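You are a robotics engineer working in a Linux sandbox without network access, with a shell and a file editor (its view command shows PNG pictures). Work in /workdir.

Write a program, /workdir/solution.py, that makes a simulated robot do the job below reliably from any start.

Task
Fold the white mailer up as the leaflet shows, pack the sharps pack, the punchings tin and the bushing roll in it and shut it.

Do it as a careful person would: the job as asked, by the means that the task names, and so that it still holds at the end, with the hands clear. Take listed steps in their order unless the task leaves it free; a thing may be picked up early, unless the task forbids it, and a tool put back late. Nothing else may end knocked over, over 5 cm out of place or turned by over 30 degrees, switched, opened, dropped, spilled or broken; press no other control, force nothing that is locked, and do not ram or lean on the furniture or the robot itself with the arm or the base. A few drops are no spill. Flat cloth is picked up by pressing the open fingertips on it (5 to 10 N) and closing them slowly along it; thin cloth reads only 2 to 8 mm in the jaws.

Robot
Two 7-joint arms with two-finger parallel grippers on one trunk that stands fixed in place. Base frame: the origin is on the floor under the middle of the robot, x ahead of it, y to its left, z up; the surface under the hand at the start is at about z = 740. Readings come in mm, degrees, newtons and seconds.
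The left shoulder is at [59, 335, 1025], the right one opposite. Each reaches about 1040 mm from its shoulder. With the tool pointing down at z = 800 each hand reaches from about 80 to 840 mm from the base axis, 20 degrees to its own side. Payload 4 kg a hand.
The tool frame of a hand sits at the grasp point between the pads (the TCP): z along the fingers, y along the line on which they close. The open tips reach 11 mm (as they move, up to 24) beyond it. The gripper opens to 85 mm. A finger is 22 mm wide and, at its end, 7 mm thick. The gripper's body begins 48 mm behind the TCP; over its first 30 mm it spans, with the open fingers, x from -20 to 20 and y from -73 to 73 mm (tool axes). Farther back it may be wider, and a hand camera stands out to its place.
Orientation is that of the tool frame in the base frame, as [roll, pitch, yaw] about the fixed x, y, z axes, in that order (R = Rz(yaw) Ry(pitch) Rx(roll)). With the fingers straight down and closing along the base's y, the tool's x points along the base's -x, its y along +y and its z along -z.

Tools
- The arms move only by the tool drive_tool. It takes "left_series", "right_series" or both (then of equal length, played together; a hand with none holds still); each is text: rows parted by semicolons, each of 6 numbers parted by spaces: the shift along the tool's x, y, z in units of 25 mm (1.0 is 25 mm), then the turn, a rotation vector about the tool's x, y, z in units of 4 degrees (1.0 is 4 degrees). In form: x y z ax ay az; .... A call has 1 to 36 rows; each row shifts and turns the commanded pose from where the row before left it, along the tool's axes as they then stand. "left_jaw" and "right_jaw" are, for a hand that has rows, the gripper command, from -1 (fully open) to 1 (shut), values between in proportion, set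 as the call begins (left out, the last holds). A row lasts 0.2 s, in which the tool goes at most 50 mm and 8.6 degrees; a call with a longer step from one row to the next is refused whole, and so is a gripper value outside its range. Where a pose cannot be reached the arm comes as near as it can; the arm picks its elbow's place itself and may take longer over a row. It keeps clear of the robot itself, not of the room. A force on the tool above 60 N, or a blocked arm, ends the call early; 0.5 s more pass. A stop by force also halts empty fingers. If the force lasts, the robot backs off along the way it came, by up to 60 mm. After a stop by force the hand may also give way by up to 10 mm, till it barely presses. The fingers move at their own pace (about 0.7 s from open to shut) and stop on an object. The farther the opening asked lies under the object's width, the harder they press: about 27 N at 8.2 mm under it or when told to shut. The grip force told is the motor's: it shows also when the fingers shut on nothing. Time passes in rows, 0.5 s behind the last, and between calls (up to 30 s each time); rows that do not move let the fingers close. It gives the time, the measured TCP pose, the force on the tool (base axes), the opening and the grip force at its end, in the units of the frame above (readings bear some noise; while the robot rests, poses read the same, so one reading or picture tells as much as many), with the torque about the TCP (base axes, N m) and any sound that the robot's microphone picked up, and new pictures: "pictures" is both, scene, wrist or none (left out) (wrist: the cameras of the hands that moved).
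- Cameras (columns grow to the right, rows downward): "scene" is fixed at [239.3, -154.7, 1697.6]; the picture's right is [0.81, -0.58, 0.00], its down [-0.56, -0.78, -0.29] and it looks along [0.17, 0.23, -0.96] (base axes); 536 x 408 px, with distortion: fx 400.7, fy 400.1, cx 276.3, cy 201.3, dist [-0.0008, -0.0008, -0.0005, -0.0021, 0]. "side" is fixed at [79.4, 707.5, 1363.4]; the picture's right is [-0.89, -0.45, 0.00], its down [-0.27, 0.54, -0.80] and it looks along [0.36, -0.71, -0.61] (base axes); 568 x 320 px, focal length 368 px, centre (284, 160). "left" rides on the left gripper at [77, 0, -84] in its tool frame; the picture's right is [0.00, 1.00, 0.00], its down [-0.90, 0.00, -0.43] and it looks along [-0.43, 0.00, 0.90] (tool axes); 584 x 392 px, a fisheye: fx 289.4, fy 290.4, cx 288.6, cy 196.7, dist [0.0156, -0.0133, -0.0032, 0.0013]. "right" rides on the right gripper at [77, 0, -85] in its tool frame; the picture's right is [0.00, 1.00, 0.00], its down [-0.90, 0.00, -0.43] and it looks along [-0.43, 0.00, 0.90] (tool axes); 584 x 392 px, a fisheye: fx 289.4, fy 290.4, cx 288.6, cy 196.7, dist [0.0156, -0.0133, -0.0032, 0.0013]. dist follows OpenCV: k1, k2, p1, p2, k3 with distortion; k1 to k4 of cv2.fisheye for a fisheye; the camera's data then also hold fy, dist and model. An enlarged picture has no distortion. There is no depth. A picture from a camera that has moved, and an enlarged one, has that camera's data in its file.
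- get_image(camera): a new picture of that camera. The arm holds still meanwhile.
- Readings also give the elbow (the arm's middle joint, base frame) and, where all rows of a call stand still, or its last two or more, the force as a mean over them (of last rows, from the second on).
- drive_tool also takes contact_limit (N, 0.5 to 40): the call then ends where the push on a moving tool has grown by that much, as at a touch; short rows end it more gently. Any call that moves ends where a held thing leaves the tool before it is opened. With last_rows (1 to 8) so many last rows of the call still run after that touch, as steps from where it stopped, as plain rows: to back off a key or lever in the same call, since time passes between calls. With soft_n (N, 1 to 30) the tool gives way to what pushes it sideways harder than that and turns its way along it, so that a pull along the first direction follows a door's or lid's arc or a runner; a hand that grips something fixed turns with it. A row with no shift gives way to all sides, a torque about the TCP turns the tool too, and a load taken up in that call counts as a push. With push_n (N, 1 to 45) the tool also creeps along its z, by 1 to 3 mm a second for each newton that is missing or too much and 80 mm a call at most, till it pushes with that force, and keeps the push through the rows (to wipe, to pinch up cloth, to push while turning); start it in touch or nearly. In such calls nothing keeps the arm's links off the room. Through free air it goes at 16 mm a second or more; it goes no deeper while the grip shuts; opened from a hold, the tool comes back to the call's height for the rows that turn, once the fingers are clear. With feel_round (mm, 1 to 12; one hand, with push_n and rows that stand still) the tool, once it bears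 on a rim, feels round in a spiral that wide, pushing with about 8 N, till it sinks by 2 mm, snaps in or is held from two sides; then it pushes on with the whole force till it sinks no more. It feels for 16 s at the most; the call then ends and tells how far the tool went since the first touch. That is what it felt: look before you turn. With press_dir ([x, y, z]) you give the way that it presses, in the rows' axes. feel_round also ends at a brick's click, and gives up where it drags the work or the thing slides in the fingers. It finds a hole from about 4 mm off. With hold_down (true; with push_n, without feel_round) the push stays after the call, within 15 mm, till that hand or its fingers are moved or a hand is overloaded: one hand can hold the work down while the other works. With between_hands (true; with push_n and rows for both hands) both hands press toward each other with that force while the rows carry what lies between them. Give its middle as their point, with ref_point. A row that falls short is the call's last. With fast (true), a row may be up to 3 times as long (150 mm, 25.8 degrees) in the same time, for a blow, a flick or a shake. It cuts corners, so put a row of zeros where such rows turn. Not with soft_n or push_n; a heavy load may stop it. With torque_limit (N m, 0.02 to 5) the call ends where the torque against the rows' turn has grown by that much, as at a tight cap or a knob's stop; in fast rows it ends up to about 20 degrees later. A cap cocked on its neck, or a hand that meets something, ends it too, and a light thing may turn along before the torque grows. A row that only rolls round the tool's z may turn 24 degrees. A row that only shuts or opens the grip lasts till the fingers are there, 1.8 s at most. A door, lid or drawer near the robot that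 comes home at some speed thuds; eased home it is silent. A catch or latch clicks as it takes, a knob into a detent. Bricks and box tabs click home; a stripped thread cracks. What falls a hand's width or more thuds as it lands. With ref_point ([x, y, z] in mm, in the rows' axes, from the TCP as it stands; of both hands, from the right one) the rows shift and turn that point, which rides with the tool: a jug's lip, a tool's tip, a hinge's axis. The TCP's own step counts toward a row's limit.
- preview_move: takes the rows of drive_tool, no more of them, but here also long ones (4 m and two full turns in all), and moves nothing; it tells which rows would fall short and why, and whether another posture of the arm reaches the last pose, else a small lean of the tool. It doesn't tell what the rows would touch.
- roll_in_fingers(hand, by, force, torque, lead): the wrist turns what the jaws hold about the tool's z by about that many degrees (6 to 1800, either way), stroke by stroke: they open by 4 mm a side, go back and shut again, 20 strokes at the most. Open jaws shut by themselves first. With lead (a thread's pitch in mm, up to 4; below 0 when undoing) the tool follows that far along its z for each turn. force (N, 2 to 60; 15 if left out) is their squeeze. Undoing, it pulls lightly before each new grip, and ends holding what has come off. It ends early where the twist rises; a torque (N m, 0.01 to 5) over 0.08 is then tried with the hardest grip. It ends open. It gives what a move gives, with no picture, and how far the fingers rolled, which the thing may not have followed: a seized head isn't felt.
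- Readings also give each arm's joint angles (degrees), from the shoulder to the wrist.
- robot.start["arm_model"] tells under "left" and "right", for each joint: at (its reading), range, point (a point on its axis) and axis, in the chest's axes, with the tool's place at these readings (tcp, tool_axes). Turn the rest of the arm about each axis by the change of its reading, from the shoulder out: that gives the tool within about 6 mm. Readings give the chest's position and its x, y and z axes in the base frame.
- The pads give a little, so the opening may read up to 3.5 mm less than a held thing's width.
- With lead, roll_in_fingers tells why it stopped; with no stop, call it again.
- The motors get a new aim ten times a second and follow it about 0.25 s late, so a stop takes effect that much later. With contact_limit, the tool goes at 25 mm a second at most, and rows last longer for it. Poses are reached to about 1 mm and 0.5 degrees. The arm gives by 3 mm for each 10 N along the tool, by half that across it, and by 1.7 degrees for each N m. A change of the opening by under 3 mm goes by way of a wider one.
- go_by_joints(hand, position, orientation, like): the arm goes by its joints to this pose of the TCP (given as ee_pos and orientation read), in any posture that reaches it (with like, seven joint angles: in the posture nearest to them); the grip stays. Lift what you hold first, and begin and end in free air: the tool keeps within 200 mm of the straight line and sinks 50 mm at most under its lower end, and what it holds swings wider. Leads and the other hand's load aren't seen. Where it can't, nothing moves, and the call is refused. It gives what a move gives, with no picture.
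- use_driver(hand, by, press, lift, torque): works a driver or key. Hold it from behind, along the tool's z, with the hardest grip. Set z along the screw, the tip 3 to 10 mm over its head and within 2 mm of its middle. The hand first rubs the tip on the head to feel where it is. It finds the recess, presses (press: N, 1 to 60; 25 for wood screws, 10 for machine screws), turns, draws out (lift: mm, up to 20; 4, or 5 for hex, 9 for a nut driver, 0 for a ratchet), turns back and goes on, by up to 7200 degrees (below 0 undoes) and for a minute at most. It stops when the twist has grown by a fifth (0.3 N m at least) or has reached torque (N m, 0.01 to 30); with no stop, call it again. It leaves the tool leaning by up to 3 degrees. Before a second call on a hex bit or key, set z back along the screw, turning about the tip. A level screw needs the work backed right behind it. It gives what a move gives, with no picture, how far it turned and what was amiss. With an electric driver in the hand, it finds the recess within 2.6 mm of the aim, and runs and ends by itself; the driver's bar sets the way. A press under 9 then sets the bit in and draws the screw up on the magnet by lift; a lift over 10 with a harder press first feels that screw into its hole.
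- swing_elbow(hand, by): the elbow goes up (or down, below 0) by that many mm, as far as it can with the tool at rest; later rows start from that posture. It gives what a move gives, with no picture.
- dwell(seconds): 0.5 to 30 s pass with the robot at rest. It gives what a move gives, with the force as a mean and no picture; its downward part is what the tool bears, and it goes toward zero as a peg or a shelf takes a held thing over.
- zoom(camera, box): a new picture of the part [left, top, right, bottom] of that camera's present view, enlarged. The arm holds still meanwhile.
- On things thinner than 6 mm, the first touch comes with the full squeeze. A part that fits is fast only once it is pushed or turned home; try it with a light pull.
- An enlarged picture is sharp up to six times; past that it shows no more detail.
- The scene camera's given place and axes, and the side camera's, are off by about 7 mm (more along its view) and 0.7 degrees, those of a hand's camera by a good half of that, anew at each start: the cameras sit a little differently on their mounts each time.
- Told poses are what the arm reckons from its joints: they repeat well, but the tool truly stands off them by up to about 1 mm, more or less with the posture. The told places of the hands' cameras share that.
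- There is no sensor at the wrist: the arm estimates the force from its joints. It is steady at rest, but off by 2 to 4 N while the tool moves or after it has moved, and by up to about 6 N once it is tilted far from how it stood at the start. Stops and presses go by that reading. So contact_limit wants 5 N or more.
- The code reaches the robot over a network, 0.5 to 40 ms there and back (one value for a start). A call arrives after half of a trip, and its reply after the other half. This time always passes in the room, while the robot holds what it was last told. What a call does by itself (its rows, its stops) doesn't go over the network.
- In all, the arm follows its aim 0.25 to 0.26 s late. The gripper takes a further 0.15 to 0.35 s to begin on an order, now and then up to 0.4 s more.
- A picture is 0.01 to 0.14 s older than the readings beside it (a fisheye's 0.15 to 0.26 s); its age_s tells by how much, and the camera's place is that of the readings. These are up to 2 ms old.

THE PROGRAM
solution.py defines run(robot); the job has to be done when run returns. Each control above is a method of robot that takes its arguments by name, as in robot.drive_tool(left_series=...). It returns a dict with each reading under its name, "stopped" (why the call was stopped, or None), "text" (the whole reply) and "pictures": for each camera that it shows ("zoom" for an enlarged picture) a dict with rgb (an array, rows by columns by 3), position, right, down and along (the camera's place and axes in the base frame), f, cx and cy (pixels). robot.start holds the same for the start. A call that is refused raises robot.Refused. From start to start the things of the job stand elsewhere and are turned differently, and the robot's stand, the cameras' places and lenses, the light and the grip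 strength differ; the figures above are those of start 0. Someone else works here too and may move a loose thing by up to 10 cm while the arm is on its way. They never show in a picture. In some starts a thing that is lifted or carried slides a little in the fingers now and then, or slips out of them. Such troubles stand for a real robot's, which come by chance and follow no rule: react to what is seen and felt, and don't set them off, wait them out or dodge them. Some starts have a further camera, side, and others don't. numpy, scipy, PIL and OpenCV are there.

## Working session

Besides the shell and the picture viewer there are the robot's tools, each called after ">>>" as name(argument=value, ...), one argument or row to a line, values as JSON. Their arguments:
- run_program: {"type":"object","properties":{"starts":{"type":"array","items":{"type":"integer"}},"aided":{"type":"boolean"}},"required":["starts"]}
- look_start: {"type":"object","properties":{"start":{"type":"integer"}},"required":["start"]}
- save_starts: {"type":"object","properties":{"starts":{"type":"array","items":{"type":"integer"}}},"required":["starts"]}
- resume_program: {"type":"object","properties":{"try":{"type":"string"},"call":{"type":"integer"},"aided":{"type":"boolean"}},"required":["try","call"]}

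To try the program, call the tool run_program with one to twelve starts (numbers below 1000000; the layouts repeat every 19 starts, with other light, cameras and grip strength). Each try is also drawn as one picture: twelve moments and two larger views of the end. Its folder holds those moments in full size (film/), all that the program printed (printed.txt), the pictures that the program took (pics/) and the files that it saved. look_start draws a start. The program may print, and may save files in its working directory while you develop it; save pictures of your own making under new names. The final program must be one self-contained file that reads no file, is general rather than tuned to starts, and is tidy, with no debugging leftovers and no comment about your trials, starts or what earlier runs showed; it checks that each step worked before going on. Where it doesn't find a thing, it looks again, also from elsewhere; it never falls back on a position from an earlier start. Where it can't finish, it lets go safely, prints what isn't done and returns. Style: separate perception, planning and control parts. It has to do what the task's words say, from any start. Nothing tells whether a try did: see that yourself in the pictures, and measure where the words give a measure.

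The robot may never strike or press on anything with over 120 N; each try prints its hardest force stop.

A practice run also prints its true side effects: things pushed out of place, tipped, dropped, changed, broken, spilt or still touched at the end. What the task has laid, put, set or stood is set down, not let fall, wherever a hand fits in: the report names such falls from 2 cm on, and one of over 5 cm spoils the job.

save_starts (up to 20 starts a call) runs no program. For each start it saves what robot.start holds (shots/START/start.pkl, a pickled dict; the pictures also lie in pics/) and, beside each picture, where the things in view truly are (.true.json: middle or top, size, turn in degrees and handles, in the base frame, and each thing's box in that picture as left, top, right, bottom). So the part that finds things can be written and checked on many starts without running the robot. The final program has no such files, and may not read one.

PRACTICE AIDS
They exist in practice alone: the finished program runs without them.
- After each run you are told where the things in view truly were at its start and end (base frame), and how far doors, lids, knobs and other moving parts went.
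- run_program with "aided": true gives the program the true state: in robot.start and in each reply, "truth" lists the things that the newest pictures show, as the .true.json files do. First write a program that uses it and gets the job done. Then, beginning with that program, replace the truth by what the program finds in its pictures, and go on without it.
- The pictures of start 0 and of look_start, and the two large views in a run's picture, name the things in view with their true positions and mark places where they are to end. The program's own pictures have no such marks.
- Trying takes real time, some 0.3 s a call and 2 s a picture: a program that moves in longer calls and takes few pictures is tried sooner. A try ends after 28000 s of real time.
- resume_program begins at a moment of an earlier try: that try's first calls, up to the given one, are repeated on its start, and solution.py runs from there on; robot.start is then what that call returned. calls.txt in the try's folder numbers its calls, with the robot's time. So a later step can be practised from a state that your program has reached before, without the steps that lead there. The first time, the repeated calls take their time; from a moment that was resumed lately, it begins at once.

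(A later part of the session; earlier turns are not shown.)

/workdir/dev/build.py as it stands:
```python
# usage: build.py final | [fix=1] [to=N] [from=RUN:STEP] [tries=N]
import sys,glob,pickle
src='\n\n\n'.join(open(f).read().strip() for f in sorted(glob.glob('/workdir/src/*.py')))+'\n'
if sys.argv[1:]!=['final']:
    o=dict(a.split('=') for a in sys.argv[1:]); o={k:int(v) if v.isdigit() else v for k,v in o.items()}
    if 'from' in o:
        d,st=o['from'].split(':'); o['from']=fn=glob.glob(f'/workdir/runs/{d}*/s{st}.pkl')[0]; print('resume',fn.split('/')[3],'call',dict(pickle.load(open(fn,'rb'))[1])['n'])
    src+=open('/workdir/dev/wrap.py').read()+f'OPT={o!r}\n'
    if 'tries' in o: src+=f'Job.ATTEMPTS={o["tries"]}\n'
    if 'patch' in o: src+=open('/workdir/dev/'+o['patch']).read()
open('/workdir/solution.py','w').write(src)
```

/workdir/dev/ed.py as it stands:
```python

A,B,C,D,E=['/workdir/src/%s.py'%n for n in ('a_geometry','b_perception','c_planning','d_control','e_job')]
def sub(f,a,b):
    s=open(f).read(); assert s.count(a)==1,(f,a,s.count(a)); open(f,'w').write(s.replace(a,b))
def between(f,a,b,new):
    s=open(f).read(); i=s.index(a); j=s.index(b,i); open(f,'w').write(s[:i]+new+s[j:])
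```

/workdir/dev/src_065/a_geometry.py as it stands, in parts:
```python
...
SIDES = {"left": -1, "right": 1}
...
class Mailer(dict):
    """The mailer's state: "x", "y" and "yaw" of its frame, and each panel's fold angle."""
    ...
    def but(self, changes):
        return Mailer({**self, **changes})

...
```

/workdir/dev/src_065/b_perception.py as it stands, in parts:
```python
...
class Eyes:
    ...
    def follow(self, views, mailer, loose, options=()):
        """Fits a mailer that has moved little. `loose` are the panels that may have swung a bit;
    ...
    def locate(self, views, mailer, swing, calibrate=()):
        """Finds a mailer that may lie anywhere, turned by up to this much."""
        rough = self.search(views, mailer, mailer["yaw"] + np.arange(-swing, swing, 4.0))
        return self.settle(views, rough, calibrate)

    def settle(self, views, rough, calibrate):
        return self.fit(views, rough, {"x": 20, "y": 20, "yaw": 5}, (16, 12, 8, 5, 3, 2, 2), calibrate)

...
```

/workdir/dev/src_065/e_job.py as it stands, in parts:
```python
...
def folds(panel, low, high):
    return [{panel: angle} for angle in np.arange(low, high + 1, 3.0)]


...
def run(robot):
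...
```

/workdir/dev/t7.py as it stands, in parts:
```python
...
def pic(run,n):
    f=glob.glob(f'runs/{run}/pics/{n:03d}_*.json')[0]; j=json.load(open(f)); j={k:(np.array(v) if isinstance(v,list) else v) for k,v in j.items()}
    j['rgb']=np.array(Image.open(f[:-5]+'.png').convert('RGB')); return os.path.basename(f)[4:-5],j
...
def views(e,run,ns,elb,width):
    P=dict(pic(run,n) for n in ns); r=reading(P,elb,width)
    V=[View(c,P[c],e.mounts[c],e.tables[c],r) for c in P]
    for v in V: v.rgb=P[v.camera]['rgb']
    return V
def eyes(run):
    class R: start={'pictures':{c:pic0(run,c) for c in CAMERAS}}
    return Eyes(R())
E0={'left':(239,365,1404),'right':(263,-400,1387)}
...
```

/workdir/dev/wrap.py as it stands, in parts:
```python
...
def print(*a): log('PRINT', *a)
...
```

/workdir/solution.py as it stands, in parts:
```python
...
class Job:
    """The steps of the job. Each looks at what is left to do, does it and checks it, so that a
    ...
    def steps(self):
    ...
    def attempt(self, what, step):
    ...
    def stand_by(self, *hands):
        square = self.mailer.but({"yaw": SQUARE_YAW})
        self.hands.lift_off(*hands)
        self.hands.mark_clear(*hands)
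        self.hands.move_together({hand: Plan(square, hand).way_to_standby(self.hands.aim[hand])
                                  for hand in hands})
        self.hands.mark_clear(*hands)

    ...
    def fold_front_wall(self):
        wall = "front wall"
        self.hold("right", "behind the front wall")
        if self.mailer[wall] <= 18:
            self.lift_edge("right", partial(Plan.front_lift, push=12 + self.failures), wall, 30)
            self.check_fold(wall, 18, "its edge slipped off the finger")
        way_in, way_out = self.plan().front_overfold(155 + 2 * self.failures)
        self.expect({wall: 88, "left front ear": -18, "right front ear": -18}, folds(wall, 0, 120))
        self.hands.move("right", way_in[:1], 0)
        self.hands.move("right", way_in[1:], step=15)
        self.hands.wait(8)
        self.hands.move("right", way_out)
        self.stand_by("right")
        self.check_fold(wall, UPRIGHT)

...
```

View /workdir/dev/slip576.png

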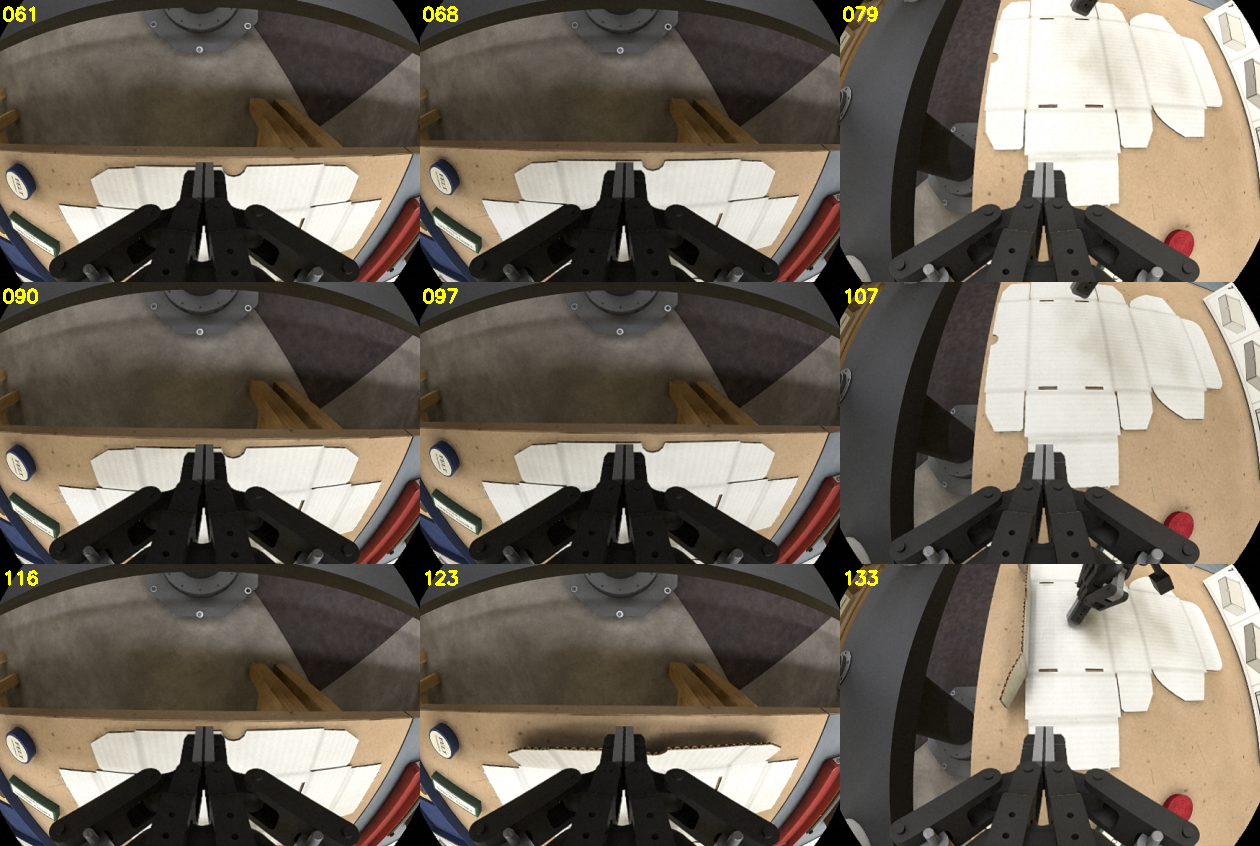

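```bash
cd /workdir; cat > dev/t10.py <<'EOF'
exec(open('/workdir/dev/t7.py').read().split("if __name__")[0])
def one(run):
    F={int(os.path.basename(f)[:3]):os.path.basename(f)[4:-5] for f in glob.glob(f'runs/{run}/pics/*.json') if not os.path.basename(f).startswith('000')}
    N=sorted(F); e=eyes(run); W=dict(left=0,right=0)
    k=next(i for i in range(8,len(N)) if [F[n] for n in N[i-8:i+1]]==['left','right']*4+['scene'])
    V=[]
    for i in range(k-8,k,2): V+=views(e,run,N[i:i+2],E0,W)
    f=e.locate(V,Mailer(x=400,yaw=-90),8)
    for h in SIDES: e.settle([v for v in V if v.camera==h],f.mailer,[h])
    m0=e.settle(V,f.mailer,[]).mailer
    j=next(i for i in range(k+1,len(N)) if F[N[i]]=='right' and pic(run,N[i])[1]['position'][2]<900)
    m1=e.follow(views(e,run,N[j-2:j],E0,W),m0,[]).mailer
    m2=e.follow(views(e,run,[N[j+1],N[j]],E0,W)[1:],m1,[]).mailer
    m3=e.follow(views(e,run,N[j+1:j+3],E0,W),m2.but({'front wall':30}),['front wall'],folds('front wall',0,63)).mailer
    l=e.follow(views(e,run,N[j+1:j+3],E0,W)[:1],m3,['front wall'])
    return '%s x %.1f two %.1f one %.1f after %.1f leftonly %.1f/%d wall %.0f'%(run[-3:],m0['x'],m1['x']-m0['x'],m2['x']-m0['x'],m3['x']-m0['x'],l.mailer['x']-m0['x'],l.count,m3['front wall'])
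if __name__=='__main__':
    from multiprocessing import Pool
    cv2.setNumThreads(1)
    with Pool(2) as p:
        for o in p.imap(one,[os.path.basename(r) for r in sorted(glob.glob('runs/06[46]_*'))]): print(o,flush=True)
EOF
time OMP_NUM_THREADS=1 python dev/t10.py 2>&1 | tail -22
```

```text
    result = (True, func(*args, **kwds))
                    ~~~~^^^^^^^^^^^^^^^
  File "/workdir/dev/t10.py", line 4, in one
    N=sorted(F); e=eyes(run); W=dict(left=0,right=0)
                   ~~~~^^^^^
  File "<string>", line 23, in eyes
  File "<string>", line 437, in __init__
  File "<string>", line 304, in __init__
  File "<string>", line 267, in robot_capsules
KeyError: 'left_orientation'
"""

The above exception was the direct cause of the following exception:

Traceback (most recent call last):
  File "/workdir/dev/t10.py", line 21, in <module>
    for o in p.imap(one,[os.path.basename(r) for r in sorted(glob.glob('runs/06[46]_*'))]): print(o,flush=True)
             ~~~~~~^^^^^^^^^^^^^^^^^^^^^^^^^^^^^^^^^^^^^^^^^^^^^^^^^^^^^^^^^^^^^^^^^^^^^^^
KeyError: 'left_orientation'
real	0m0.479s
user	0m0.394s
sys	0m0.075s
```

```bash
cd /workdir; sed -i "s/class R: start={'pictures'/class R: start={**pickle.load(open('shots\/1900\/start.pkl','rb')),'pictures'/" dev/t7.py; time OMP_NUM_THREADS=1 python dev/t10.py 2>&1 | tail -22
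```

```text
382 x 411.4 two -0.5 one -2.4 after 0.6 leftonly 2.6/140 wall 25
386 x 427.4 two -0.5 one -1.8 after 0.3 leftonly 1.0/140 wall 26
388 x 398.9 two -0.7 one -2.3 after 0.9 leftonly 1.2/136 wall 25
390 x 419.6 two -1.2 one -1.6 after 0.4 leftonly 1.3/141 wall 26
391 x 401.1 two -0.2 one -3.6 after -1.0 leftonly 1.0/121 wall -0
396 x 418.1 two -0.6 one -2.2 after 1.9 leftonly 2.4/144 wall 23
397 x 423.8 two -0.5 one -2.9 after 1.5 leftonly 2.1/132 wall 23
388 x 401.1 two -0.6 one -2.4 after 0.7 leftonly 1.1/142 wall 25
570 x 401.5 two -1.4 one -2.9 after 0.9 leftonly 1.8/140 wall 24
572 x 408.8 two -0.8 one -2.7 after 1.5 leftonly 2.1/133 wall 23
574 x 377.1 two -0.1 one -1.9 after 0.3 leftonly 2.4/131 wall 27
575 x 422.2 two -1.2 one -2.8 after 2.0 leftonly 2.5/139 wall 23
576 x 421.6 two -0.2 one -1.4 after -1.2 leftonly -0.2/128 wall -0
578 x 400.7 two -0.1 one -1.6 after -0.3 leftonly 0.3/144 wall 28
580 x 424.5 two -0.3 one -2.6 after 1.3 leftonly 1.6/140 wall 24
581 x 405.9 two 0.1 one -2.1 after 0.4 leftonly 2.4/135 wall 26
583 x 401.8 two -0.1 one -2.7 after 0.5 leftonly 2.0/133 wall 24
586 x 417.5 two -0.5 one -0.9 after 1.7 leftonly 2.5/150 wall 25
587 x 418.7 two 0.1 one -1.6 after 0.2 leftonly 0.5/137 wall 26
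real	0m38.625s
user	1m11.445s
sys	0m0.613s
```

```bash
cd /workdir; python - <<'EOF'
exec(open('/workdir/dev/ed.py').read())
sub(E,"push=12 + self.failures)","push=12 + 2 * self.failures)")
EOF
python dev/build.py final; cp solution.py dev/solution_067.py; cat >> solution.py <<'EOF'


def run(robot):
    job = Job(robot)
    for what, step in job.steps()[:2]:
        job.attempt(what, step)
    track = job.track
    def spy(*a):
        r = track(*a); print([round(float(job.mailer[k]), 1) for k in ("x", "y", "yaw", "front wall")]); return r
    job.track = spy
    job.failures = 3
    try: job.fold_front_wall()
    except Trouble as t: print(t)
    job.stand_by("left")
EOF
```

```text
(no output)
```

>>> run_program(
  starts=[576,575,578],
  aided=true,
)

```text
start 576: the program ran to its end; ended at 111 s after 67 calls; force stops 0; side effects: none; picture: runs/067_start576/film.png
truly, at the start (base frame, mm): white mailer middle [445.0, 15.0, 741.0], turned -83.0 degrees; sharps pack middle [455.0, -265.0, 748.0], turned -119.0 degrees; white mailer inside top [449.0, 15.0, 743.0], turned -83.0 degrees; punchings tin middle [337.0, -214.0, 749.0], turned -16.0 degrees; bushing roll middle [562.0, -224.0, 748.0], turned 79.0 degrees; care kit case middle [517.0, -445.0, 754.0], turned -90.0 degrees; white mailer back wall middle [533.0, 25.0, 741.0], turned to -0.0 degrees (shut 90.0, open 0.0); white mailer lid middle [619.0, 35.0, 741.0], turned to -0.0 degrees (shut 90.0, open 0.0); white mailer left back ear middle [518.0, 140.0, 741.0], turned to 0.0 degrees (shut 90.0, open 0.0); white mailer left lid wing middle [608.0, 137.0, 741.0], turned to 0.0 degrees (shut 90.0, open 0.0); white mailer left outer wall middle [431.0, 136.0, 741.0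], turned to -0.0 degrees (shut 90.0, open 0.0); white mailer right inner wall middle [467.0, -171.0, 741.0], turned to 0.0 degrees (shut 90.0, open 0.0); white mailer right back ear middle [545.0, -91.0, 741.0], turned to 0.0 degrees (shut 90.0, open 0.0); small cleaner bottle middle [587.0, -650.0, 786.0], turned -90.0 degrees; white mailer right lid wing middle [632.0, -68.0, 741.0], turned to 0.0 degrees (shut 90.0, open 0.0); humidity gauge middle [447.0, -650.0, 755.0], turned -90.0 degrees
truly, at the end (base frame, mm): white mailer middle [422.0, 55.0, 741.0], turned -89.0 degrees; sharps pack middle [455.0, -265.0, 748.0], turned -119.0 degrees; white mailer inside top [426.0, 55.0, 743.0], turned -89.0 degrees; punchings tin middle [337.0, -214.0, 749.0], turned -16.0 degrees; bushing roll middle [562.0, -224.0, 748.0], turned 79.0 degrees; white mailer left inner wall middle [419.0, 242.0, 742.0], turned to -0.0 degrees (shut 90.0, open 0.0); white mailer right inner wall middle [424.0, -131.0, 742.0], turned to -0.0 degrees (shut 90.0, open 0.0); white mailer left wall top middle [419.0, 210.0, 742.0], turned to -0.0 degrees (shut 90.0, open 0.0); white mailer right wall top middle [424.0, -100.0, 742.0], turned to -0.0 degrees (shut 90.0, open 0.0); white mailer right front ear middle [350.0, -57.0, 770.0], turned to -37.2 degrees (shut 90.0, open 0.0); white mailer left front ear middle [347.0, 165.0, 770.0], turned to -37.2 degrees (shut 90.0, open 0.0); white mailer left outer wall middle [420.0, 178.0, 742.0], turned to 0.1 degrees (shut 90.0, open 0.0); white mailer right outer wall middle [423.0, -67.0, 742.0], turned to 0.1 degrees (shut 90.0, open 0.0); white mailer left back ear middle [506.0, 173.0, 742.0], turned to 0.4 degrees (shut 90.0, open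 0.0); white mailer right back ear middle [510.0, -59.0, 742.0], turned to 0.2 degrees (shut 90.0, open 0.0); scrap tray middle [527.0, 398.0, 754.0], turned -90.0 degrees
truly, parts that move: white mailer back wall turns from 90 (shut) to 0 (open) degrees: -0 at the start, -0 to 0.1 on the way, 0.1 at the end; white mailer lid turns from 90 (shut) to 0 (open) degrees: -0 at the start, -0.2 to -0 on the way, -0.1 at the end; white mailer left back ear turns from 90 (shut) to 0 (open) degrees: 0 at the start, 0 to 0.4 on the way, 0.4 at the end; white mailer left lid wing turns from 90 (shut) to 0 (open) degrees: 0 at the start, 0 to 0 on the way, 0 at the end; white mailer left outer wall turns from 90 (shut) to 0 (open) degrees: -0 at the start, -0 to 0.2 on the way, 0.1 at the end; white mailer right inner wall turns from 90 (shut) to 0 (open) degrees: 0 at the start, 0 to 0 on the way, -0 at the end; white mailer right back ear turns from 90 (shut) to 0 (open) degrees: 0 at the start, 0 to 0.3 on the way, 0.2 at the end; white mailer right lid wing turns from 90 (shut) to 0 (open) degrees: 0 at the start, 0 to 0 on the way, 0 at the end
[419.0, 54.7, -89.8, 0.0]
[417.8, 54.9, -90.0, 0.0]
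[423.5, 54.9, -89.1, 25.7]
[423.8, 55.0, -89.1, 92.9]

start 575: the program ran to its end; ended at 110 s after 67 calls; force stops 0; side effects: none; picture: runs/067_start575/film.png
truly, at the start (base frame, mm): white mailer middle [504.0, 156.0, 741.0], turned -55.0 degrees; sharps pack middle [691.0, -172.0, 748.0], turned -70.0 degrees; white mailer inside top [508.0, 159.0, 743.0], turned -55.0 degrees; punchings tin middle [474.0, -176.0, 749.0], turned -30.0 degrees; bushing roll middle [379.0, -196.0, 748.0], turned 123.0 degrees; care kit case middle [517.0, -345.0, 754.0], turned -90.0 degrees; white mailer back wall middle [577.0, 207.0, 741.0], turned to -0.0 degrees (shut 90.0, open 0.0); white mailer left outer wall middle [434.0, 257.0, 741.0], turned to -0.0 degrees (shut 90.0, open 0.0); white mailer left back ear middle [509.0, 301.0, 741.0], turned to 0.0 degrees (shut 90.0, open 0.0); white mailer left wall top middle [416.0, 284.0, 741.0], turned to 0.0 degrees (shut 90.0, open 0.0); white mailer front wall middle [432.0, 106.0, 741.0], turned to 0.0 degrees (shut 90.0, open 0.0); white mailer left front ear middle [367.0, 202.0, 741.0], turned to -0.0 degrees (shut 90.0, open 0.0); white mailer left inner wall middle [398.0, 310.0, 741.0], turned to 0.0 degrees (shut 90.0, open 0.0); white mailer right front ear middle [499.0, 12.0, 741.0], turned to -0.0 degrees (shut 90.0, open 0.0); white mailer lid middle [648.0, 256.0, 741.0], turned to -0.0 degrees (shut 90.0, open 0.0); white mailer left lid wing middle [590.0, 342.0, 741.0], turned to 0.0 degrees (shut 90.0, open 0.0)
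truly, at the end (base frame, mm): white mailer middle [425.0, 107.0, 742.0], turned -88.0 degrees; sharps pack middle [691.0, -172.0, 748.0], turned -70.0 degrees; white mailer inside top [429.0, 107.0, 743.0], turned -88.0 degrees; punchings tin middle [474.0, -176.0, 749.0], turned -30.0 degrees; bushing roll middle [379.0, -196.0, 748.0], turned 123.0 degrees; white mailer left inner wall middle [419.0, 293.0, 742.0], turned to -0.1 degrees (shut 90.0, open 0.0); white mailer right inner wall middle [431.0, -80.0, 742.0], turned to -0.0 degrees (shut 90.0, open 0.0); white mailer left wall top middle [420.0, 261.0, 742.0], turned to -0.0 degrees (shut 90.0, open 0.0); white mailer right wall top middle [430.0, -48.0, 742.0], turned to -0.0 degrees (shut 90.0, open 0.0); white mailer right front ear middle [356.0, -7.0, 770.0], turned to -36.3 degrees (shut 90.0, open 0.0); white mailer left front ear middle [349.0, 215.0, 770.0], turned to -36.3 degrees (shut 90.0, open 0.0); white mailer left outer wall middle [421.0, 229.0, 742.0], turned to 0.1 degrees (shut 90.0, open 0.0); white mailer right outer wall middle [429.0, -16.0, 742.0], turned to 0.0 degrees (shut 90.0, open 0.0); white mailer left back ear middle [508.0, 225.0, 742.0], turned to 0.4 degrees (shut 90.0, open 0.0); white mailer right back ear middle [516.0, -7.0, 742.0], turned to 0.6 degrees (shut 90.0, open 0.0); white mailer front wall middle [368.0, 105.0, 770.0], turned to 92.8 degrees (shut 90.0, open 0.0)
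truly, parts that move: white mailer back wall turns from 90 (shut) to 0 (open) degrees: -0 at the start, -0 to 0.2 on the way, 0.1 at the end; white mailer left outer wall turns from 90 (shut) to 0 (open) degrees: -0 at the start, -0 to 0.9 on the way, 0.1 at the end; white mailer left back ear turns from 90 (shut) to 0 (open) degrees: 0 at the start, 0 to 0.4 on the way, 0.4 at the end; white mailer left wall top turns from 90 (shut) to 0 (open) degrees: 0 at the start, 0 to 0 on the way, -0 at the end; white mailer front wall turns from 90 (shut) to 0 (open) degrees: 0 at the start, 0 to 157.4 on the way, 92.8 at the end; white mailer left front ear turns from 90 (shut) to 0 (open) degrees: -0 at the start, -66.9 to 0.4 on the way, -36.3 at the end; white mailer left inner wall turns from 90 (shut) to 0 (open) degrees: 0 at the start, -0.1 to 0 on the way, -0.1 at the end; white mailer right front ear turns from 90 (shut) to 0 (open) degrees: -0 at the start, -66.9 to 0.4 on the way, -36.3 at the end
[421.8, 106.1, -89.2, 0.0]
[420.0, 106.7, -89.2, 0.0]
[429.3, 106.3, -88.1, 21.7]
[426.5, 106.6, -88.2, 91.9]

start 578: the program ran to its end; ended at 107 s after 68 calls; force stops 0; side effects: none; picture: runs/067_start578/film.png
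truly, at the start (base frame, mm): white mailer middle [361.0, 107.0, 741.0], turned -103.0 degrees; sharps pack middle [584.0, -198.0, 748.0], turned 155.0 degrees; white mailer inside top [364.0, 106.0, 743.0], turned -103.0 degrees; punchings tin middle [461.0, -175.0, 749.0], turned 123.0 degrees; bushing roll middle [331.0, -191.0, 748.0], turned 127.0 degrees; care kit case middle [467.0, -395.0, 754.0], turned -90.0 degrees; white mailer back wall middle [446.0, 87.0, 741.0], turned to -0.0 degrees (shut 90.0, open 0.0); white mailer left back ear middle [471.0, 200.0, 741.0], turned to 0.0 degrees (shut 90.0, open 0.0); white mailer lid middle [530.0, 67.0, 741.0], turned to -0.0 degrees (shut 90.0, open 0.0); white mailer left outer wall middle [388.0, 226.0, 741.0], turned to -0.0 degrees (shut 90.0, open 0.0); white mailer left lid wing middle [555.0, 168.0, 741.0], turned to 0.0 degrees (shut 90.0, open 0.0); white mailer left wall top middle [396.0, 258.0, 741.0], turned to 0.0 degrees (shut 90.0, open 0.0); white mailer right lid wing middle [508.0, -34.0, 741.0], turned to 0.0 degrees (shut 90.0, open 0.0); white mailer right back ear middle [419.0, -26.0, 741.0], turned to 0.0 degrees (shut 90.0, open 0.0); white mailer left inner wall middle [403.0, 289.0, 741.0], turned to 0.0 degrees (shut 90.0, open 0.0); white mailer front wall middle [275.0, 127.0, 741.0], turned to 0.0 degrees (shut 90.0, open 0.0)
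truly, at the end (base frame, mm): white mailer middle [402.0, 105.0, 741.0], turned -90.0 degrees; sharps pack middle [584.0, -198.0, 748.0], turned 155.0 degrees; white mailer inside top [406.0, 105.0, 743.0], turned -90.0 degrees; punchings tin middle [461.0, -175.0, 749.0], turned 123.0 degrees; bushing roll middle [331.0, -191.0, 748.0], turned 127.0 degrees; white mailer left inner wall middle [402.0, 292.0, 742.0], turned to -0.0 degrees (shut 90.0, open 0.0); white mailer right inner wall middle [403.0, -82.0, 742.0], turned to -0.0 degrees (shut 90.0, open 0.0); white mailer right wall top middle [403.0, -50.0, 742.0], turned to -0.0 degrees (shut 90.0, open 0.0); white mailer left wall top middle [402.0, 260.0, 742.0], turned to -0.0 degrees (shut 90.0, open 0.0); white mailer right front ear middle [330.0, -7.0, 770.0], turned to -33.0 degrees (shut 90.0, open 0.0); white mailer left front ear middle [330.0, 217.0, 770.0], turned to -33.0 degrees (shut 90.0, open 0.0); white mailer right outer wall middle [403.0, -18.0, 742.0], turned to 0.1 degrees (shut 90.0, open 0.0); white mailer left outer wall middle [402.0, 227.0, 742.0], turned to 0.0 degrees (shut 90.0, open 0.0); white mailer left back ear middle [489.0, 221.0, 742.0], turned to 0.3 degrees (shut 90.0, open 0.0); white mailer right back ear middle [489.0, -11.0, 742.0], turned to 0.4 degrees (shut 90.0, open 0.0); scrap tray middle [477.0, 448.0, 754.0], turned -90.0 degrees
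truly, parts that move: white mailer back wall turns from 90 (shut) to 0 (open) degrees: -0 at the start, -0 to 0.2 on the way, 0.1 at the end; white mailer left back ear turns from 90 (shut) to 0 (open) degrees: 0 at the start, 0 to 0.4 on the way, 0.3 at the end; white mailer lid turns from 90 (shut) to 0 (open) degrees: -0 at the start, -0.2 to -0 on the way, -0.2 at the end; white mailer left outer wall turns from 90 (shut) to 0 (open) degrees: -0 at the start, -0 to 0.7 on the way, 0 at the end; white mailer left lid wing turns from 90 (shut) to 0 (open) degrees: 0 at the start, 0 to 0 on the way, 0 at the end; white mailer left wall top turns from 90 (shut) to 0 (open) degrees: 0 at the start, 0 to 0 on the way, -0 at the end; white mailer right lid wing turns from 90 (shut) to 0 (open) degrees: 0 at the start, 0 to 0.1 on the way, 0.1 at the end; white mailer right back ear turns from 90 (shut) to 0 (open) degrees: 0 at the start, 0 to 0.4 on the way, 0.4 at the end
[401.7, 104.8, -90.4, 0.0]
[400.2, 104.7, -90.6, 0.0]
[404.7, 106.5, -89.9, 25.7]
[405.7, 105.4, -89.9, 91.4]
```

```bash
cd /workdir; python dev/build.py final; diff dev/solution_065.py solution.py
```

```text
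1590c1590
<             self.lift_edge("right", partial(Plan.front_lift, push=12 + self.failures), wall, 30)
---
>             self.lift_edge("right", partial(Plan.front_lift, push=12 + 2 * self.failures), wall, 30)
```

>>> run_program(
  starts=[571,573,577,579,582,584,585,588,764,766,768,771],
)

```text
start 571: the program ran to its end; ended at 796 s after 557 calls; force stops 0; side effects: none; picture: runs/068_start571/film.png
truly, at the start (base frame, mm): white mailer middle [436.0, 151.0, 741.0], turned -84.0 degrees; sharps pack middle [722.0, -103.0, 748.0], turned 150.0 degrees; white mailer inside top [440.0, 151.0, 743.0], turned -84.0 degrees; punchings tin middle [446.0, -136.0, 749.0], turned -146.0 degrees; bushing roll middle [598.0, -12.0, 748.0], turned -139.0 degrees; care kit case middle [517.0, -295.0, 754.0], turned -90.0 degrees; white mailer left back ear middle [509.0, 275.0, 741.0], turned to 0.0 degrees (shut 90.0, open 0.0); white mailer back wall middle [523.0, 160.0, 741.0], turned to -0.0 degrees (shut 90.0, open 0.0); white mailer left outer wall middle [422.0, 273.0, 741.0], turned to -0.0 degrees (shut 90.0, open 0.0); white mailer left wall top middle [419.0, 305.0, 741.0], turned to 0.0 degrees (shut 90.0, open 0.0); white mailer left lid wing middle [599.0, 272.0, 741.0], turned to 0.0 degrees (shut 90.0, open 0.0); white mailer lid middle [609.0, 170.0, 741.0], turned to -0.0 degrees (shut 90.0, open 0.0); white mailer left inner wall middle [416.0, 336.0, 741.0], turned to 0.0 degrees (shut 90.0, open 0.0); white mailer left front ear middle [337.0, 257.0, 741.0], turned to -0.0 degrees (shut 90.0, open 0.0); white mailer right inner wall middle [456.0, -35.0, 741.0], turned to 0.0 degrees (shut 90.0, open 0.0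); white mailer front wall middle [348.0, 141.0, 741.0], turned to 0.0 degrees (shut 90.0, open 0.0)
truly, at the end (base frame, mm): white mailer middle [418.0, 176.0, 741.0], turned -89.0 degrees; sharps pack middle [450.0, 177.0, 751.0], turned 91.0 degrees; white mailer inside top [422.0, 176.0, 743.0], turned -89.0 degrees; punchings tin middle [402.0, 222.0, 752.0], turned -106.0 degrees; bushing roll middle [401.0, 153.0, 751.0], turned -136.0 degrees; white mailer right wall top middle [420.0, 86.0, 800.0], turned to 90.2 degrees (shut 90.0, open 0.0); white mailer left wall top middle [417.0, 267.0, 799.0], turned to 90.6 degrees (shut 90.0, open 0.0); white mailer right front ear middle [386.0, 86.0, 771.0], turned to 89.5 degrees (shut 90.0, open 0.0); white mailer right outer wall middle [420.0, 83.0, 771.0], turned to 89.5 degrees (shut 90.0, open 0.0); white mailer left outer wall middle [417.0, 270.0, 771.0], turned to 89.5 degrees (shut 90.0, open 0.0); white mailer left front ear middle [382.0, 266.0, 771.0], turned to 89.5 degrees (shut 90.0, open 0.0); white mailer right inner wall middle [420.0, 90.0, 771.0], turned to 89.1 degrees (shut 90.0, open 0.0); white mailer left inner wall middle [417.0, 263.0, 771.0], turned to 88.7 degrees (shut 90.0, open 0.0); white mailer right lid wing middle [424.0, 97.0, 778.0], turned to 95.7 degrees (shut 90.0, open 0.0); white mailer left lid wing middle [421.0, 256.0, 778.0], turned to 95.7 degrees (shut 90.0, open 0.0); white mailer left back ear middle [451.0, 267.0, 771.0], turned to 89.5 degrees (shut 90.0, open 0.0)
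truly, parts that move: white mailer left back ear turns from 90 (shut) to 0 (open) degrees: 0 at the start, -31.1 to 155.7 on the way, 89.5 at the end; white mailer back wall turns from 90 (shut) to 0 (open) degrees: -0 at the start, -0 to 155.1 on the way, 86.7 at the end; white mailer left outer wall turns from 90 (shut) to 0 (open) degrees: -0 at the start, -0 to 90.5 on the way, 89.5 at the end; white mailer left wall top turns from 90 (shut) to 0 (open) degrees: 0 at the start, -0.7 to 99.3 on the way, 90.6 at the end; white mailer left lid wing turns from 90 (shut) to 0 (open) degrees: 0 at the start, 0 to 164.5 on the way, 95.7 at the end; white mailer lid turns from 90 (shut) to 0 (open) degrees: -0 at the start, -62.1 to 93.4 on the way, 93.4 at the end; white mailer left inner wall turns from 90 (shut) to 0 (open) degrees: 0 at the start, 0 to 109.4 on the way, 88.7 at the end; white mailer left front ear turns from 90 (shut) to 0 (open) degrees: -0 at the start, -28 to 157.5 on the way, 89.5 at the end
The mailer is folded, packed and shut.

start 573: the program ran to its end; ended at 819 s after 553 calls; force stops 0; side effects: none; picture: runs/068_start573/film.png
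truly, at the start (base frame, mm): white mailer middle [359.0, 158.0, 741.0], turned -96.0 degrees; sharps pack middle [562.0, -73.0, 748.0], turned -122.0 degrees; white mailer inside top [363.0, 158.0, 743.0], turned -96.0 degrees; punchings tin middle [422.0, -135.0, 749.0], turned 168.0 degrees; bushing roll middle [316.0, -161.0, 748.0], turned -175.0 degrees; white mailer right lid wing middle [522.0, 36.0, 741.0], turned to 0.0 degrees (shut 90.0, open 0.0); white mailer right back ear middle [432.0, 33.0, 741.0], turned to 0.0 degrees (shut 90.0, open 0.0); white mailer left back ear middle [458.0, 264.0, 741.0], turned to 0.0 degrees (shut 90.0, open 0.0); white mailer left lid wing middle [545.0, 241.0, 741.0], turned to 0.0 degrees (shut 90.0, open 0.0); white mailer right inner wall middle [338.0, -27.0, 741.0], turned to 0.0 degrees (shut 90.0, open 0.0); white mailer back wall middle [446.0, 149.0, 741.0], turned to -0.0 degrees (shut 90.0, open 0.0); care kit case middle [417.0, -345.0, 754.0], turned -90.0 degrees; white mailer lid middle [532.0, 139.0, 741.0], turned to -0.0 degrees (shut 90.0, open 0.0); white mailer right wall top middle [341.0, 5.0, 741.0], turned to 0.0 degrees (shut 90.0, open 0.0); white mailer left outer wall middle [372.0, 280.0, 741.0], turned to -0.0 degrees (shut 90.0, open 0.0); white mailer left wall top middle [376.0, 312.0, 741.0], turned to 0.0 degrees (shut 90.0, open 0.0)
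truly, at the end (base frame, mm): white mailer middle [378.0, 154.0, 741.0], turned -90.0 degrees; sharps pack middle [410.0, 153.0, 751.0], turned -90.0 degrees; white mailer inside top [382.0, 154.0, 743.0], turned -90.0 degrees; punchings tin middle [360.0, 199.0, 752.0], turned 174.0 degrees; bushing roll middle [361.0, 131.0, 751.0], turned -173.0 degrees; white mailer right wall top middle [378.0, 63.0, 799.0], turned to 92.5 degrees (shut 90.0, open 0.0); white mailer left wall top middle [378.0, 244.0, 799.0], turned to 92.5 degrees (shut 90.0, open 0.0); white mailer right front ear middle [344.0, 63.0, 771.0], turned to 89.5 degrees (shut 90.0, open 0.0); white mailer right outer wall middle [379.0, 60.0, 771.0], turned to 89.5 degrees (shut 90.0, open 0.0); white mailer left front ear middle [343.0, 244.0, 771.0], turned to 89.5 degrees (shut 90.0, open 0.0); white mailer left outer wall middle [378.0, 247.0, 771.0], turned to 89.5 degrees (shut 90.0, open 0.0); white mailer right inner wall middle [378.0, 67.0, 771.0], turned to 86.8 degrees (shut 90.0, open 0.0); white mailer left inner wall middle [378.0, 240.0, 771.0], turned to 86.8 degrees (shut 90.0, open 0.0); white mailer right lid wing middle [382.0, 73.0, 778.0], turned to 93.4 degrees (shut 90.0, open 0.0); white mailer left lid wing middle [381.0, 234.0, 778.0], turned to 95.0 degrees (shut 90.0, open 0.0); white mailer right back ear middle [413.0, 64.0, 770.0], turned to 89.5 degrees (shut 90.0, open 0.0)
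truly, parts that move: white mailer right lid wing turns from 90 (shut) to 0 (open) degrees: 0 at the start, -0.5 to 160.5 on the way, 93.4 at the end; white mailer right back ear turns from 90 (shut) to 0 (open) degrees: 0 at the start, -74.5 to 156.3 on the way, 89.5 at the end; white mailer left back ear turns from 90 (shut) to 0 (open) degrees: 0 at the start, -74.5 to 155.2 on the way, 89.5 at the end; white mailer left lid wing turns from 90 (shut) to 0 (open) degrees: 0 at the start, 0 to 163.2 on the way, 95 at the end; white mailer right inner wall turns from 90 (shut) to 0 (open) degrees: 0 at the start, 0 to 109.6 on the way, 86.8 at the end; white mailer back wall turns from 90 (shut) to 0 (open) degrees: -0 at the start, -0 to 159.8 on the way, 87.4 at the end; white mailer lid turns from 90 (shut) to 0 (open) degrees: -0 at the start, -67.4 to 92.9 on the way, 92.9 at the end; white mailer right wall top turns from 90 (shut) to 0 (open) degrees: 0 at the start, -1.3 to 99.4 on the way, 92.5 at the end
The mailer is folded, packed and shut.

start 577: the program ran to its end; ended at 811 s after 570 calls; force stops 0; side effects: none; picture: runs/068_start577/film.png
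truly, at the start (base frame, mm): white mailer middle [369.0, 135.0, 741.0], turned -77.0 degrees; sharps pack middle [586.0, -90.0, 748.0], turned -29.0 degrees; white mailer inside top [373.0, 136.0, 743.0], turned -77.0 degrees; punchings tin middle [427.0, -194.0, 749.0], turned -104.0 degrees; bushing roll middle [313.0, -104.0, 748.0], turned -114.0 degrees; white mailer lid middle [539.0, 176.0, 741.0], turned to -0.0 degrees (shut 90.0, open 0.0); white mailer back wall middle [455.0, 156.0, 741.0], turned to -0.0 degrees (shut 90.0, open 0.0); white mailer left lid wing middle [516.0, 276.0, 741.0], turned to 0.0 degrees (shut 90.0, open 0.0); white mailer tuck flap middle [619.0, 195.0, 741.0], turned to -0.0 degrees (shut 90.0, open 0.0); white mailer right lid wing middle [564.0, 75.0, 741.0], turned to 0.0 degrees (shut 90.0, open 0.0); white mailer left back ear middle [426.0, 268.0, 741.0], turned to 0.0 degrees (shut 90.0, open 0.0); white mailer right back ear middle [480.0, 42.0, 741.0], turned to 0.0 degrees (shut 90.0, open 0.0); care kit case middle [467.0, -345.0, 754.0], turned -90.0 degrees; white mailer left outer wall middle [341.0, 255.0, 741.0], turned to -0.0 degrees (shut 90.0, open 0.0); white mailer right outer wall middle [397.0, 16.0, 741.0], turned to -0.0 degrees (shut 90.0, open 0.0); white mailer left wall top middle [333.0, 286.0, 741.0], turned to 0.0 degrees (shut 90.0, open 0.0)
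truly, at the end (base frame, mm): white mailer middle [396.0, 155.0, 741.0], turned -89.0 degrees; sharps pack middle [428.0, 156.0, 751.0], turned -89.0 degrees; white mailer inside top [400.0, 155.0, 743.0], turned -89.0 degrees; punchings tin middle [376.0, 201.0, 752.0], turned -45.0 degrees; bushing roll middle [381.0, 133.0, 751.0], turned -110.0 degrees; white mailer right wall top middle [397.0, 65.0, 799.0], turned to 91.7 degrees (shut 90.0, open 0.0); white mailer left wall top middle [395.0, 246.0, 799.0], turned to 92.6 degrees (shut 90.0, open 0.0); white mailer right front ear middle [363.0, 65.0, 771.0], turned to 89.5 degrees (shut 90.0, open 0.0); white mailer right outer wall middle [397.0, 62.0, 771.0], turned to 89.5 degrees (shut 90.0, open 0.0); white mailer left outer wall middle [395.0, 249.0, 771.0], turned to 89.5 degrees (shut 90.0, open 0.0); white mailer left front ear middle [361.0, 245.0, 771.0], turned to 89.5 degrees (shut 90.0, open 0.0); white mailer right inner wall middle [397.0, 69.0, 771.0], turned to 87.6 degrees (shut 90.0, open 0.0); white mailer left inner wall middle [395.0, 242.0, 771.0], turned to 86.7 degrees (shut 90.0, open 0.0); white mailer right lid wing middle [399.0, 75.0, 777.0], turned to 95.1 degrees (shut 90.0, open 0.0); white mailer left lid wing middle [397.0, 236.0, 777.0], turned to 94.9 degrees (shut 90.0, open 0.0); white mailer left back ear middle [428.0, 246.0, 770.0], turned to 89.5 degrees (shut 90.0, open 0.0)
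truly, parts that move: white mailer lid turns from 90 (shut) to 0 (open) degrees: -0 at the start, -64 to 92.5 on the way, 92.4 at the end; white mailer back wall turns from 90 (shut) to 0 (open) degrees: -0 at the start, -0 to 157.2 on the way, 89.1 at the end; white mailer left lid wing turns from 90 (shut) to 0 (open) degrees: 0 at the start, 0 to 163 on the way, 94.9 at the end; white mailer tuck flap turns from 90 (shut) to 0 (open) degrees: -0 at the start, -0.3 to 101.9 on the way, 86.7 at the end; white mailer right lid wing turns from 90 (shut) to 0 (open) degrees: 0 at the start, -0.5 to 163.8 on the way, 95.1 at the end; white mailer left back ear turns from 90 (shut) to 0 (open) degrees: 0 at the start, -35.8 to 154.8 on the way, 89.5 at the end; white mailer right back ear turns from 90 (shut) to 0 (open) degrees: 0 at the start, -66.1 to 159 on the way, 89.5 at the end; white mailer left outer wall turns from 90 (shut) to 0 (open) degrees: -0 at the start, -0 to 90.4 on the way, 89.5 at the end
The mailer is folded, packed and shut.

start 579: the program ran to its end; ended at 901 s after 605 calls; force stops 0; side effects: none; picture: runs/068_start579/film.png
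truly, at the start (base frame, mm): white mailer middle [474.0, 165.0, 741.0], turned 17.0 degrees; sharps pack middle [455.0, -66.0, 748.0], turned 65.0 degrees; white mailer inside top [473.0, 168.0, 743.0], turned 17.0 degrees; punchings tin middle [327.0, -44.0, 749.0], turned -98.0 degrees; bushing roll middle [355.0, -129.0, 748.0], turned 38.0 degrees; white mailer back wall middle [448.0, 249.0, 741.0], turned to -0.0 degrees (shut 90.0, open 0.0); white mailer right back ear middle [560.0, 282.0, 741.0], turned to 0.0 degrees (shut 90.0, open 0.0); white mailer lid middle [423.0, 331.0, 741.0], turned to -0.0 degrees (shut 90.0, open 0.0); white mailer right lid wing middle [521.0, 363.0, 741.0], turned to 0.0 degrees (shut 90.0, open 0.0); white mailer right outer wall middle [591.0, 201.0, 741.0], turned to -0.0 degrees (shut 90.0, open 0.0); white mailer left back ear middle [338.0, 213.0, 741.0], turned to 0.0 degrees (shut 90.0, open 0.0); white mailer right wall top middle [622.0, 210.0, 741.0], turned to 0.0 degrees (shut 90.0, open 0.0); white mailer left lid wing middle [324.0, 302.0, 741.0], turned to 0.0 degrees (shut 90.0, open 0.0); white mailer tuck flap middle [399.0, 410.0, 741.0], turned to -0.0 degrees (shut 90.0, open 0.0); white mailer left outer wall middle [357.0, 129.0, 741.0], turned to -0.0 degrees (shut 90.0, open 0.0); white mailer front wall middle [500.0, 81.0, 741.0], turned to 0.0 degrees (shut 90.0, open 0.0)
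truly, at the end (base frame, mm): white mailer middle [409.0, 174.0, 741.0], turned -89.0 degrees; sharps pack middle [439.0, 172.0, 751.0], turned 91.0 degrees; white mailer inside top [413.0, 174.0, 743.0], turned -89.0 degrees; punchings tin middle [391.0, 221.0, 752.0], turned -112.0 degrees; bushing roll middle [392.0, 151.0, 751.0], turned 39.0 degrees; white mailer right wall top middle [410.0, 84.0, 799.0], turned to 92.5 degrees (shut 90.0, open 0.0); white mailer left wall top middle [407.0, 264.0, 799.0], turned to 91.0 degrees (shut 90.0, open 0.0); white mailer right front ear middle [377.0, 83.0, 770.0], turned to 89.5 degrees (shut 90.0, open 0.0); white mailer right outer wall middle [410.0, 80.0, 771.0], turned to 89.5 degrees (shut 90.0, open 0.0); white mailer left outer wall middle [407.0, 267.0, 771.0], turned to 89.5 degrees (shut 90.0, open 0.0); white mailer left front ear middle [374.0, 263.0, 770.0], turned to 89.5 degrees (shut 90.0, open 0.0); white mailer right inner wall middle [410.0, 87.0, 771.0], turned to 86.8 degrees (shut 90.0, open 0.0); white mailer right lid wing middle [413.0, 93.0, 777.0], turned to 93.0 degrees (shut 90.0, open 0.0); white mailer left inner wall middle [407.0, 260.0, 771.0], turned to 88.3 degrees (shut 90.0, open 0.0); white mailer left lid wing middle [410.0, 255.0, 777.0], turned to 93.5 degrees (shut 90.0, open 0.0); white mailer right back ear middle [444.0, 84.0, 770.0], turned to 89.5 degrees (shut 90.0, open 0.0)
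truly, parts that move: white mailer back wall turns from 90 (shut) to 0 (open) degrees: -0 at the start, -0 to 159.3 on the way, 88.1 at the end; white mailer right back ear turns from 90 (shut) to 0 (open) degrees: 0 at the start, -72.8 to 158.1 on the way, 89.5 at the end; white mailer lid turns from 90 (shut) to 0 (open) degrees: -0 at the start, -66.6 to 93.4 on the way, 93.4 at the end; white mailer right lid wing turns from 90 (shut) to 0 (open) degrees: 0 at the start, 0 to 159.8 on the way, 93 at the end; white mailer right outer wall turns from 90 (shut) to 0 (open) degrees: -0 at the start, -0 to 90.5 on the way, 89.5 at the end; white mailer left back ear turns from 90 (shut) to 0 (open) degrees: 0 at the start, -72.8 to 157.1 on the way, 89.5 at the end; white mailer right wall top turns from 90 (shut) to 0 (open) degrees: 0 at the start, -1.9 to 99.7 on the way, 92.5 at the end; white mailer left lid wing turns from 90 (shut) to 0 (open) degrees: 0 at the start, -0.3 to 161 on the way, 93.5 at the end
The mailer is folded, packed and shut.

start 582: the program ran to its end; ended at 819 s after 557 calls; force stops 0; side effects: none; picture: runs/068_start582/film.png
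truly, at the start (base frame, mm): white mailer middle [359.0, 120.0, 741.0], turned -109.0 degrees; sharps pack middle [478.0, -191.0, 748.0], turned -65.0 degrees; white mailer inside top [363.0, 119.0, 743.0], turned -109.0 degrees; punchings tin middle [273.0, -175.0, 749.0], turned -165.0 degrees; bushing roll middle [564.0, -161.0, 748.0], turned -14.0 degrees; white mailer back wall middle [443.0, 92.0, 741.0], turned to -0.0 degrees (shut 90.0, open 0.0); white mailer left back ear middle [478.0, 202.0, 741.0], turned to 0.0 degrees (shut 90.0, open 0.0); white mailer left outer wall middle [398.0, 236.0, 741.0], turned to -0.0 degrees (shut 90.0, open 0.0); white mailer lid middle [524.0, 64.0, 741.0], turned to -0.0 degrees (shut 90.0, open 0.0); white mailer right lid wing middle [492.0, -34.0, 741.0], turned to 0.0 degrees (shut 90.0, open 0.0); white mailer right back ear middle [404.0, -18.0, 741.0], turned to 0.0 degrees (shut 90.0, open 0.0); white mailer left lid wing middle [559.0, 161.0, 741.0], turned to 0.0 degrees (shut 90.0, open 0.0); white mailer left wall top middle [409.0, 267.0, 741.0], turned to 0.0 degrees (shut 90.0, open 0.0); white mailer right inner wall middle [299.0, -57.0, 741.0], turned to 0.0 degrees (shut 90.0, open 0.0); white mailer right wall top middle [309.0, -27.0, 741.0], turned to 0.0 degrees (shut 90.0, open 0.0); white mailer left inner wall middle [419.0, 297.0, 741.0], turned to 0.0 degrees (shut 90.0, open 0.0)
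truly, at the end (base frame, mm): white mailer middle [380.0, 113.0, 741.0], turned -92.0 degrees; sharps pack middle [408.0, 111.0, 751.0], turned -92.0 degrees; white mailer inside top [384.0, 112.0, 743.0], turned -92.0 degrees; punchings tin middle [364.0, 160.0, 752.0], turned -173.0 degrees; bushing roll middle [362.0, 91.0, 751.0], turned -1.0 degrees; white mailer right wall top middle [377.0, 22.0, 800.0], turned to 88.8 degrees (shut 90.0, open 0.0); white mailer left wall top middle [383.0, 203.0, 799.0], turned to 93.6 degrees (shut 90.0, open 0.0); white mailer right outer wall middle [377.0, 19.0, 771.0], turned to 89.5 degrees (shut 90.0, open 0.0); white mailer left front ear middle [349.0, 204.0, 770.0], turned to 89.5 degrees (shut 90.0, open 0.0); white mailer right front ear middle [343.0, 24.0, 770.0], turned to 89.5 degrees (shut 90.0, open 0.0); white mailer left outer wall middle [383.0, 206.0, 771.0], turned to 89.5 degrees (shut 90.0, open 0.0); white mailer right inner wall middle [377.0, 26.0, 771.0], turned to 90.4 degrees (shut 90.0, open 0.0); white mailer right lid wing middle [379.0, 32.0, 777.0], turned to 93.4 degrees (shut 90.0, open 0.0); white mailer left inner wall middle [382.0, 199.0, 771.0], turned to 85.7 degrees (shut 90.0, open 0.0); white mailer left lid wing middle [384.0, 193.0, 777.0], turned to 93.9 degrees (shut 90.0, open 0.0); white mailer right back ear middle [410.0, 21.0, 770.0], turned to 89.5 degrees (shut 90.0, open 0.0)
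truly, parts that move: white mailer back wall turns from 90 (shut) to 0 (open) degrees: -0 at the start, -0 to 157.9 on the way, 88.8 at the end; white mailer left back ear turns from 90 (shut) to 0 (open) degrees: 0 at the start, -37.6 to 156.1 on the way, 89.5 at the end; white mailer left outer wall turns from 90 (shut) to 0 (open) degrees: -0 at the start, -0 to 90.4 on the way, 89.5 at the end; white mailer lid turns from 90 (shut) to 0 (open) degrees: -0 at the start, -65.1 to 92.4 on the way, 92.4 at the end; white mailer right lid wing turns from 90 (shut) to 0 (open) degrees: 0 at the start, 0 to 160.6 on the way, 93.4 at the end; white mailer right back ear turns from 90 (shut) to 0 (open) degrees: 0 at the start, -68.4 to 155.9 on the way, 89.5 at the end; white mailer left lid wing turns from 90 (shut) to 0 (open) degrees: 0 at the start, -0.2 to 161.6 on the way, 93.9 at the end; white mailer left wall top turns from 90 (shut) to 0 (open) degrees: 0 at the start, -1.2 to 99.4 on the way, 93.6 at the end
The mailer is folded, packed and shut.

start 584: the program ran to its end; ended at 823 s after 551 calls; force stops 0; side effects: none; picture: runs/068_start584/film.png
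truly, at the start (base frame, mm): white mailer middle [378.0, 169.0, 741.0], turned -83.0 degrees; sharps pack middle [436.0, -118.0, 748.0], turned -11.0 degrees; white mailer inside top [382.0, 169.0, 743.0], turned -83.0 degrees; punchings tin middle [542.0, -180.0, 749.0], turned -112.0 degrees; bushing roll middle [306.0, -160.0, 748.0], turned 62.0 degrees; white mailer right inner wall middle [401.0, -16.0, 741.0], turned to 0.0 degrees (shut 90.0, open 0.0); white mailer back wall middle [465.0, 180.0, 741.0], turned to -0.0 degrees (shut 90.0, open 0.0); white mailer right wall top middle [397.0, 15.0, 741.0], turned to 0.0 degrees (shut 90.0, open 0.0); white mailer right back ear middle [478.0, 65.0, 741.0], turned to 0.0 degrees (shut 90.0, open 0.0); white mailer lid middle [551.0, 191.0, 741.0], turned to -0.0 degrees (shut 90.0, open 0.0); white mailer left back ear middle [449.0, 295.0, 741.0], turned to 0.0 degrees (shut 90.0, open 0.0); care kit case middle [417.0, -345.0, 754.0], turned -90.0 degrees; white mailer right outer wall middle [393.0, 47.0, 741.0], turned to -0.0 degrees (shut 90.0, open 0.0); white mailer left outer wall middle [362.0, 290.0, 741.0], turned to -0.0 degrees (shut 90.0, open 0.0); white mailer front wall middle [291.0, 158.0, 741.0], turned to 0.0 degrees (shut 90.0, open 0.0); white mailer right lid wing middle [565.0, 88.0, 741.0], turned to 0.0 degrees (shut 90.0, open 0.0)
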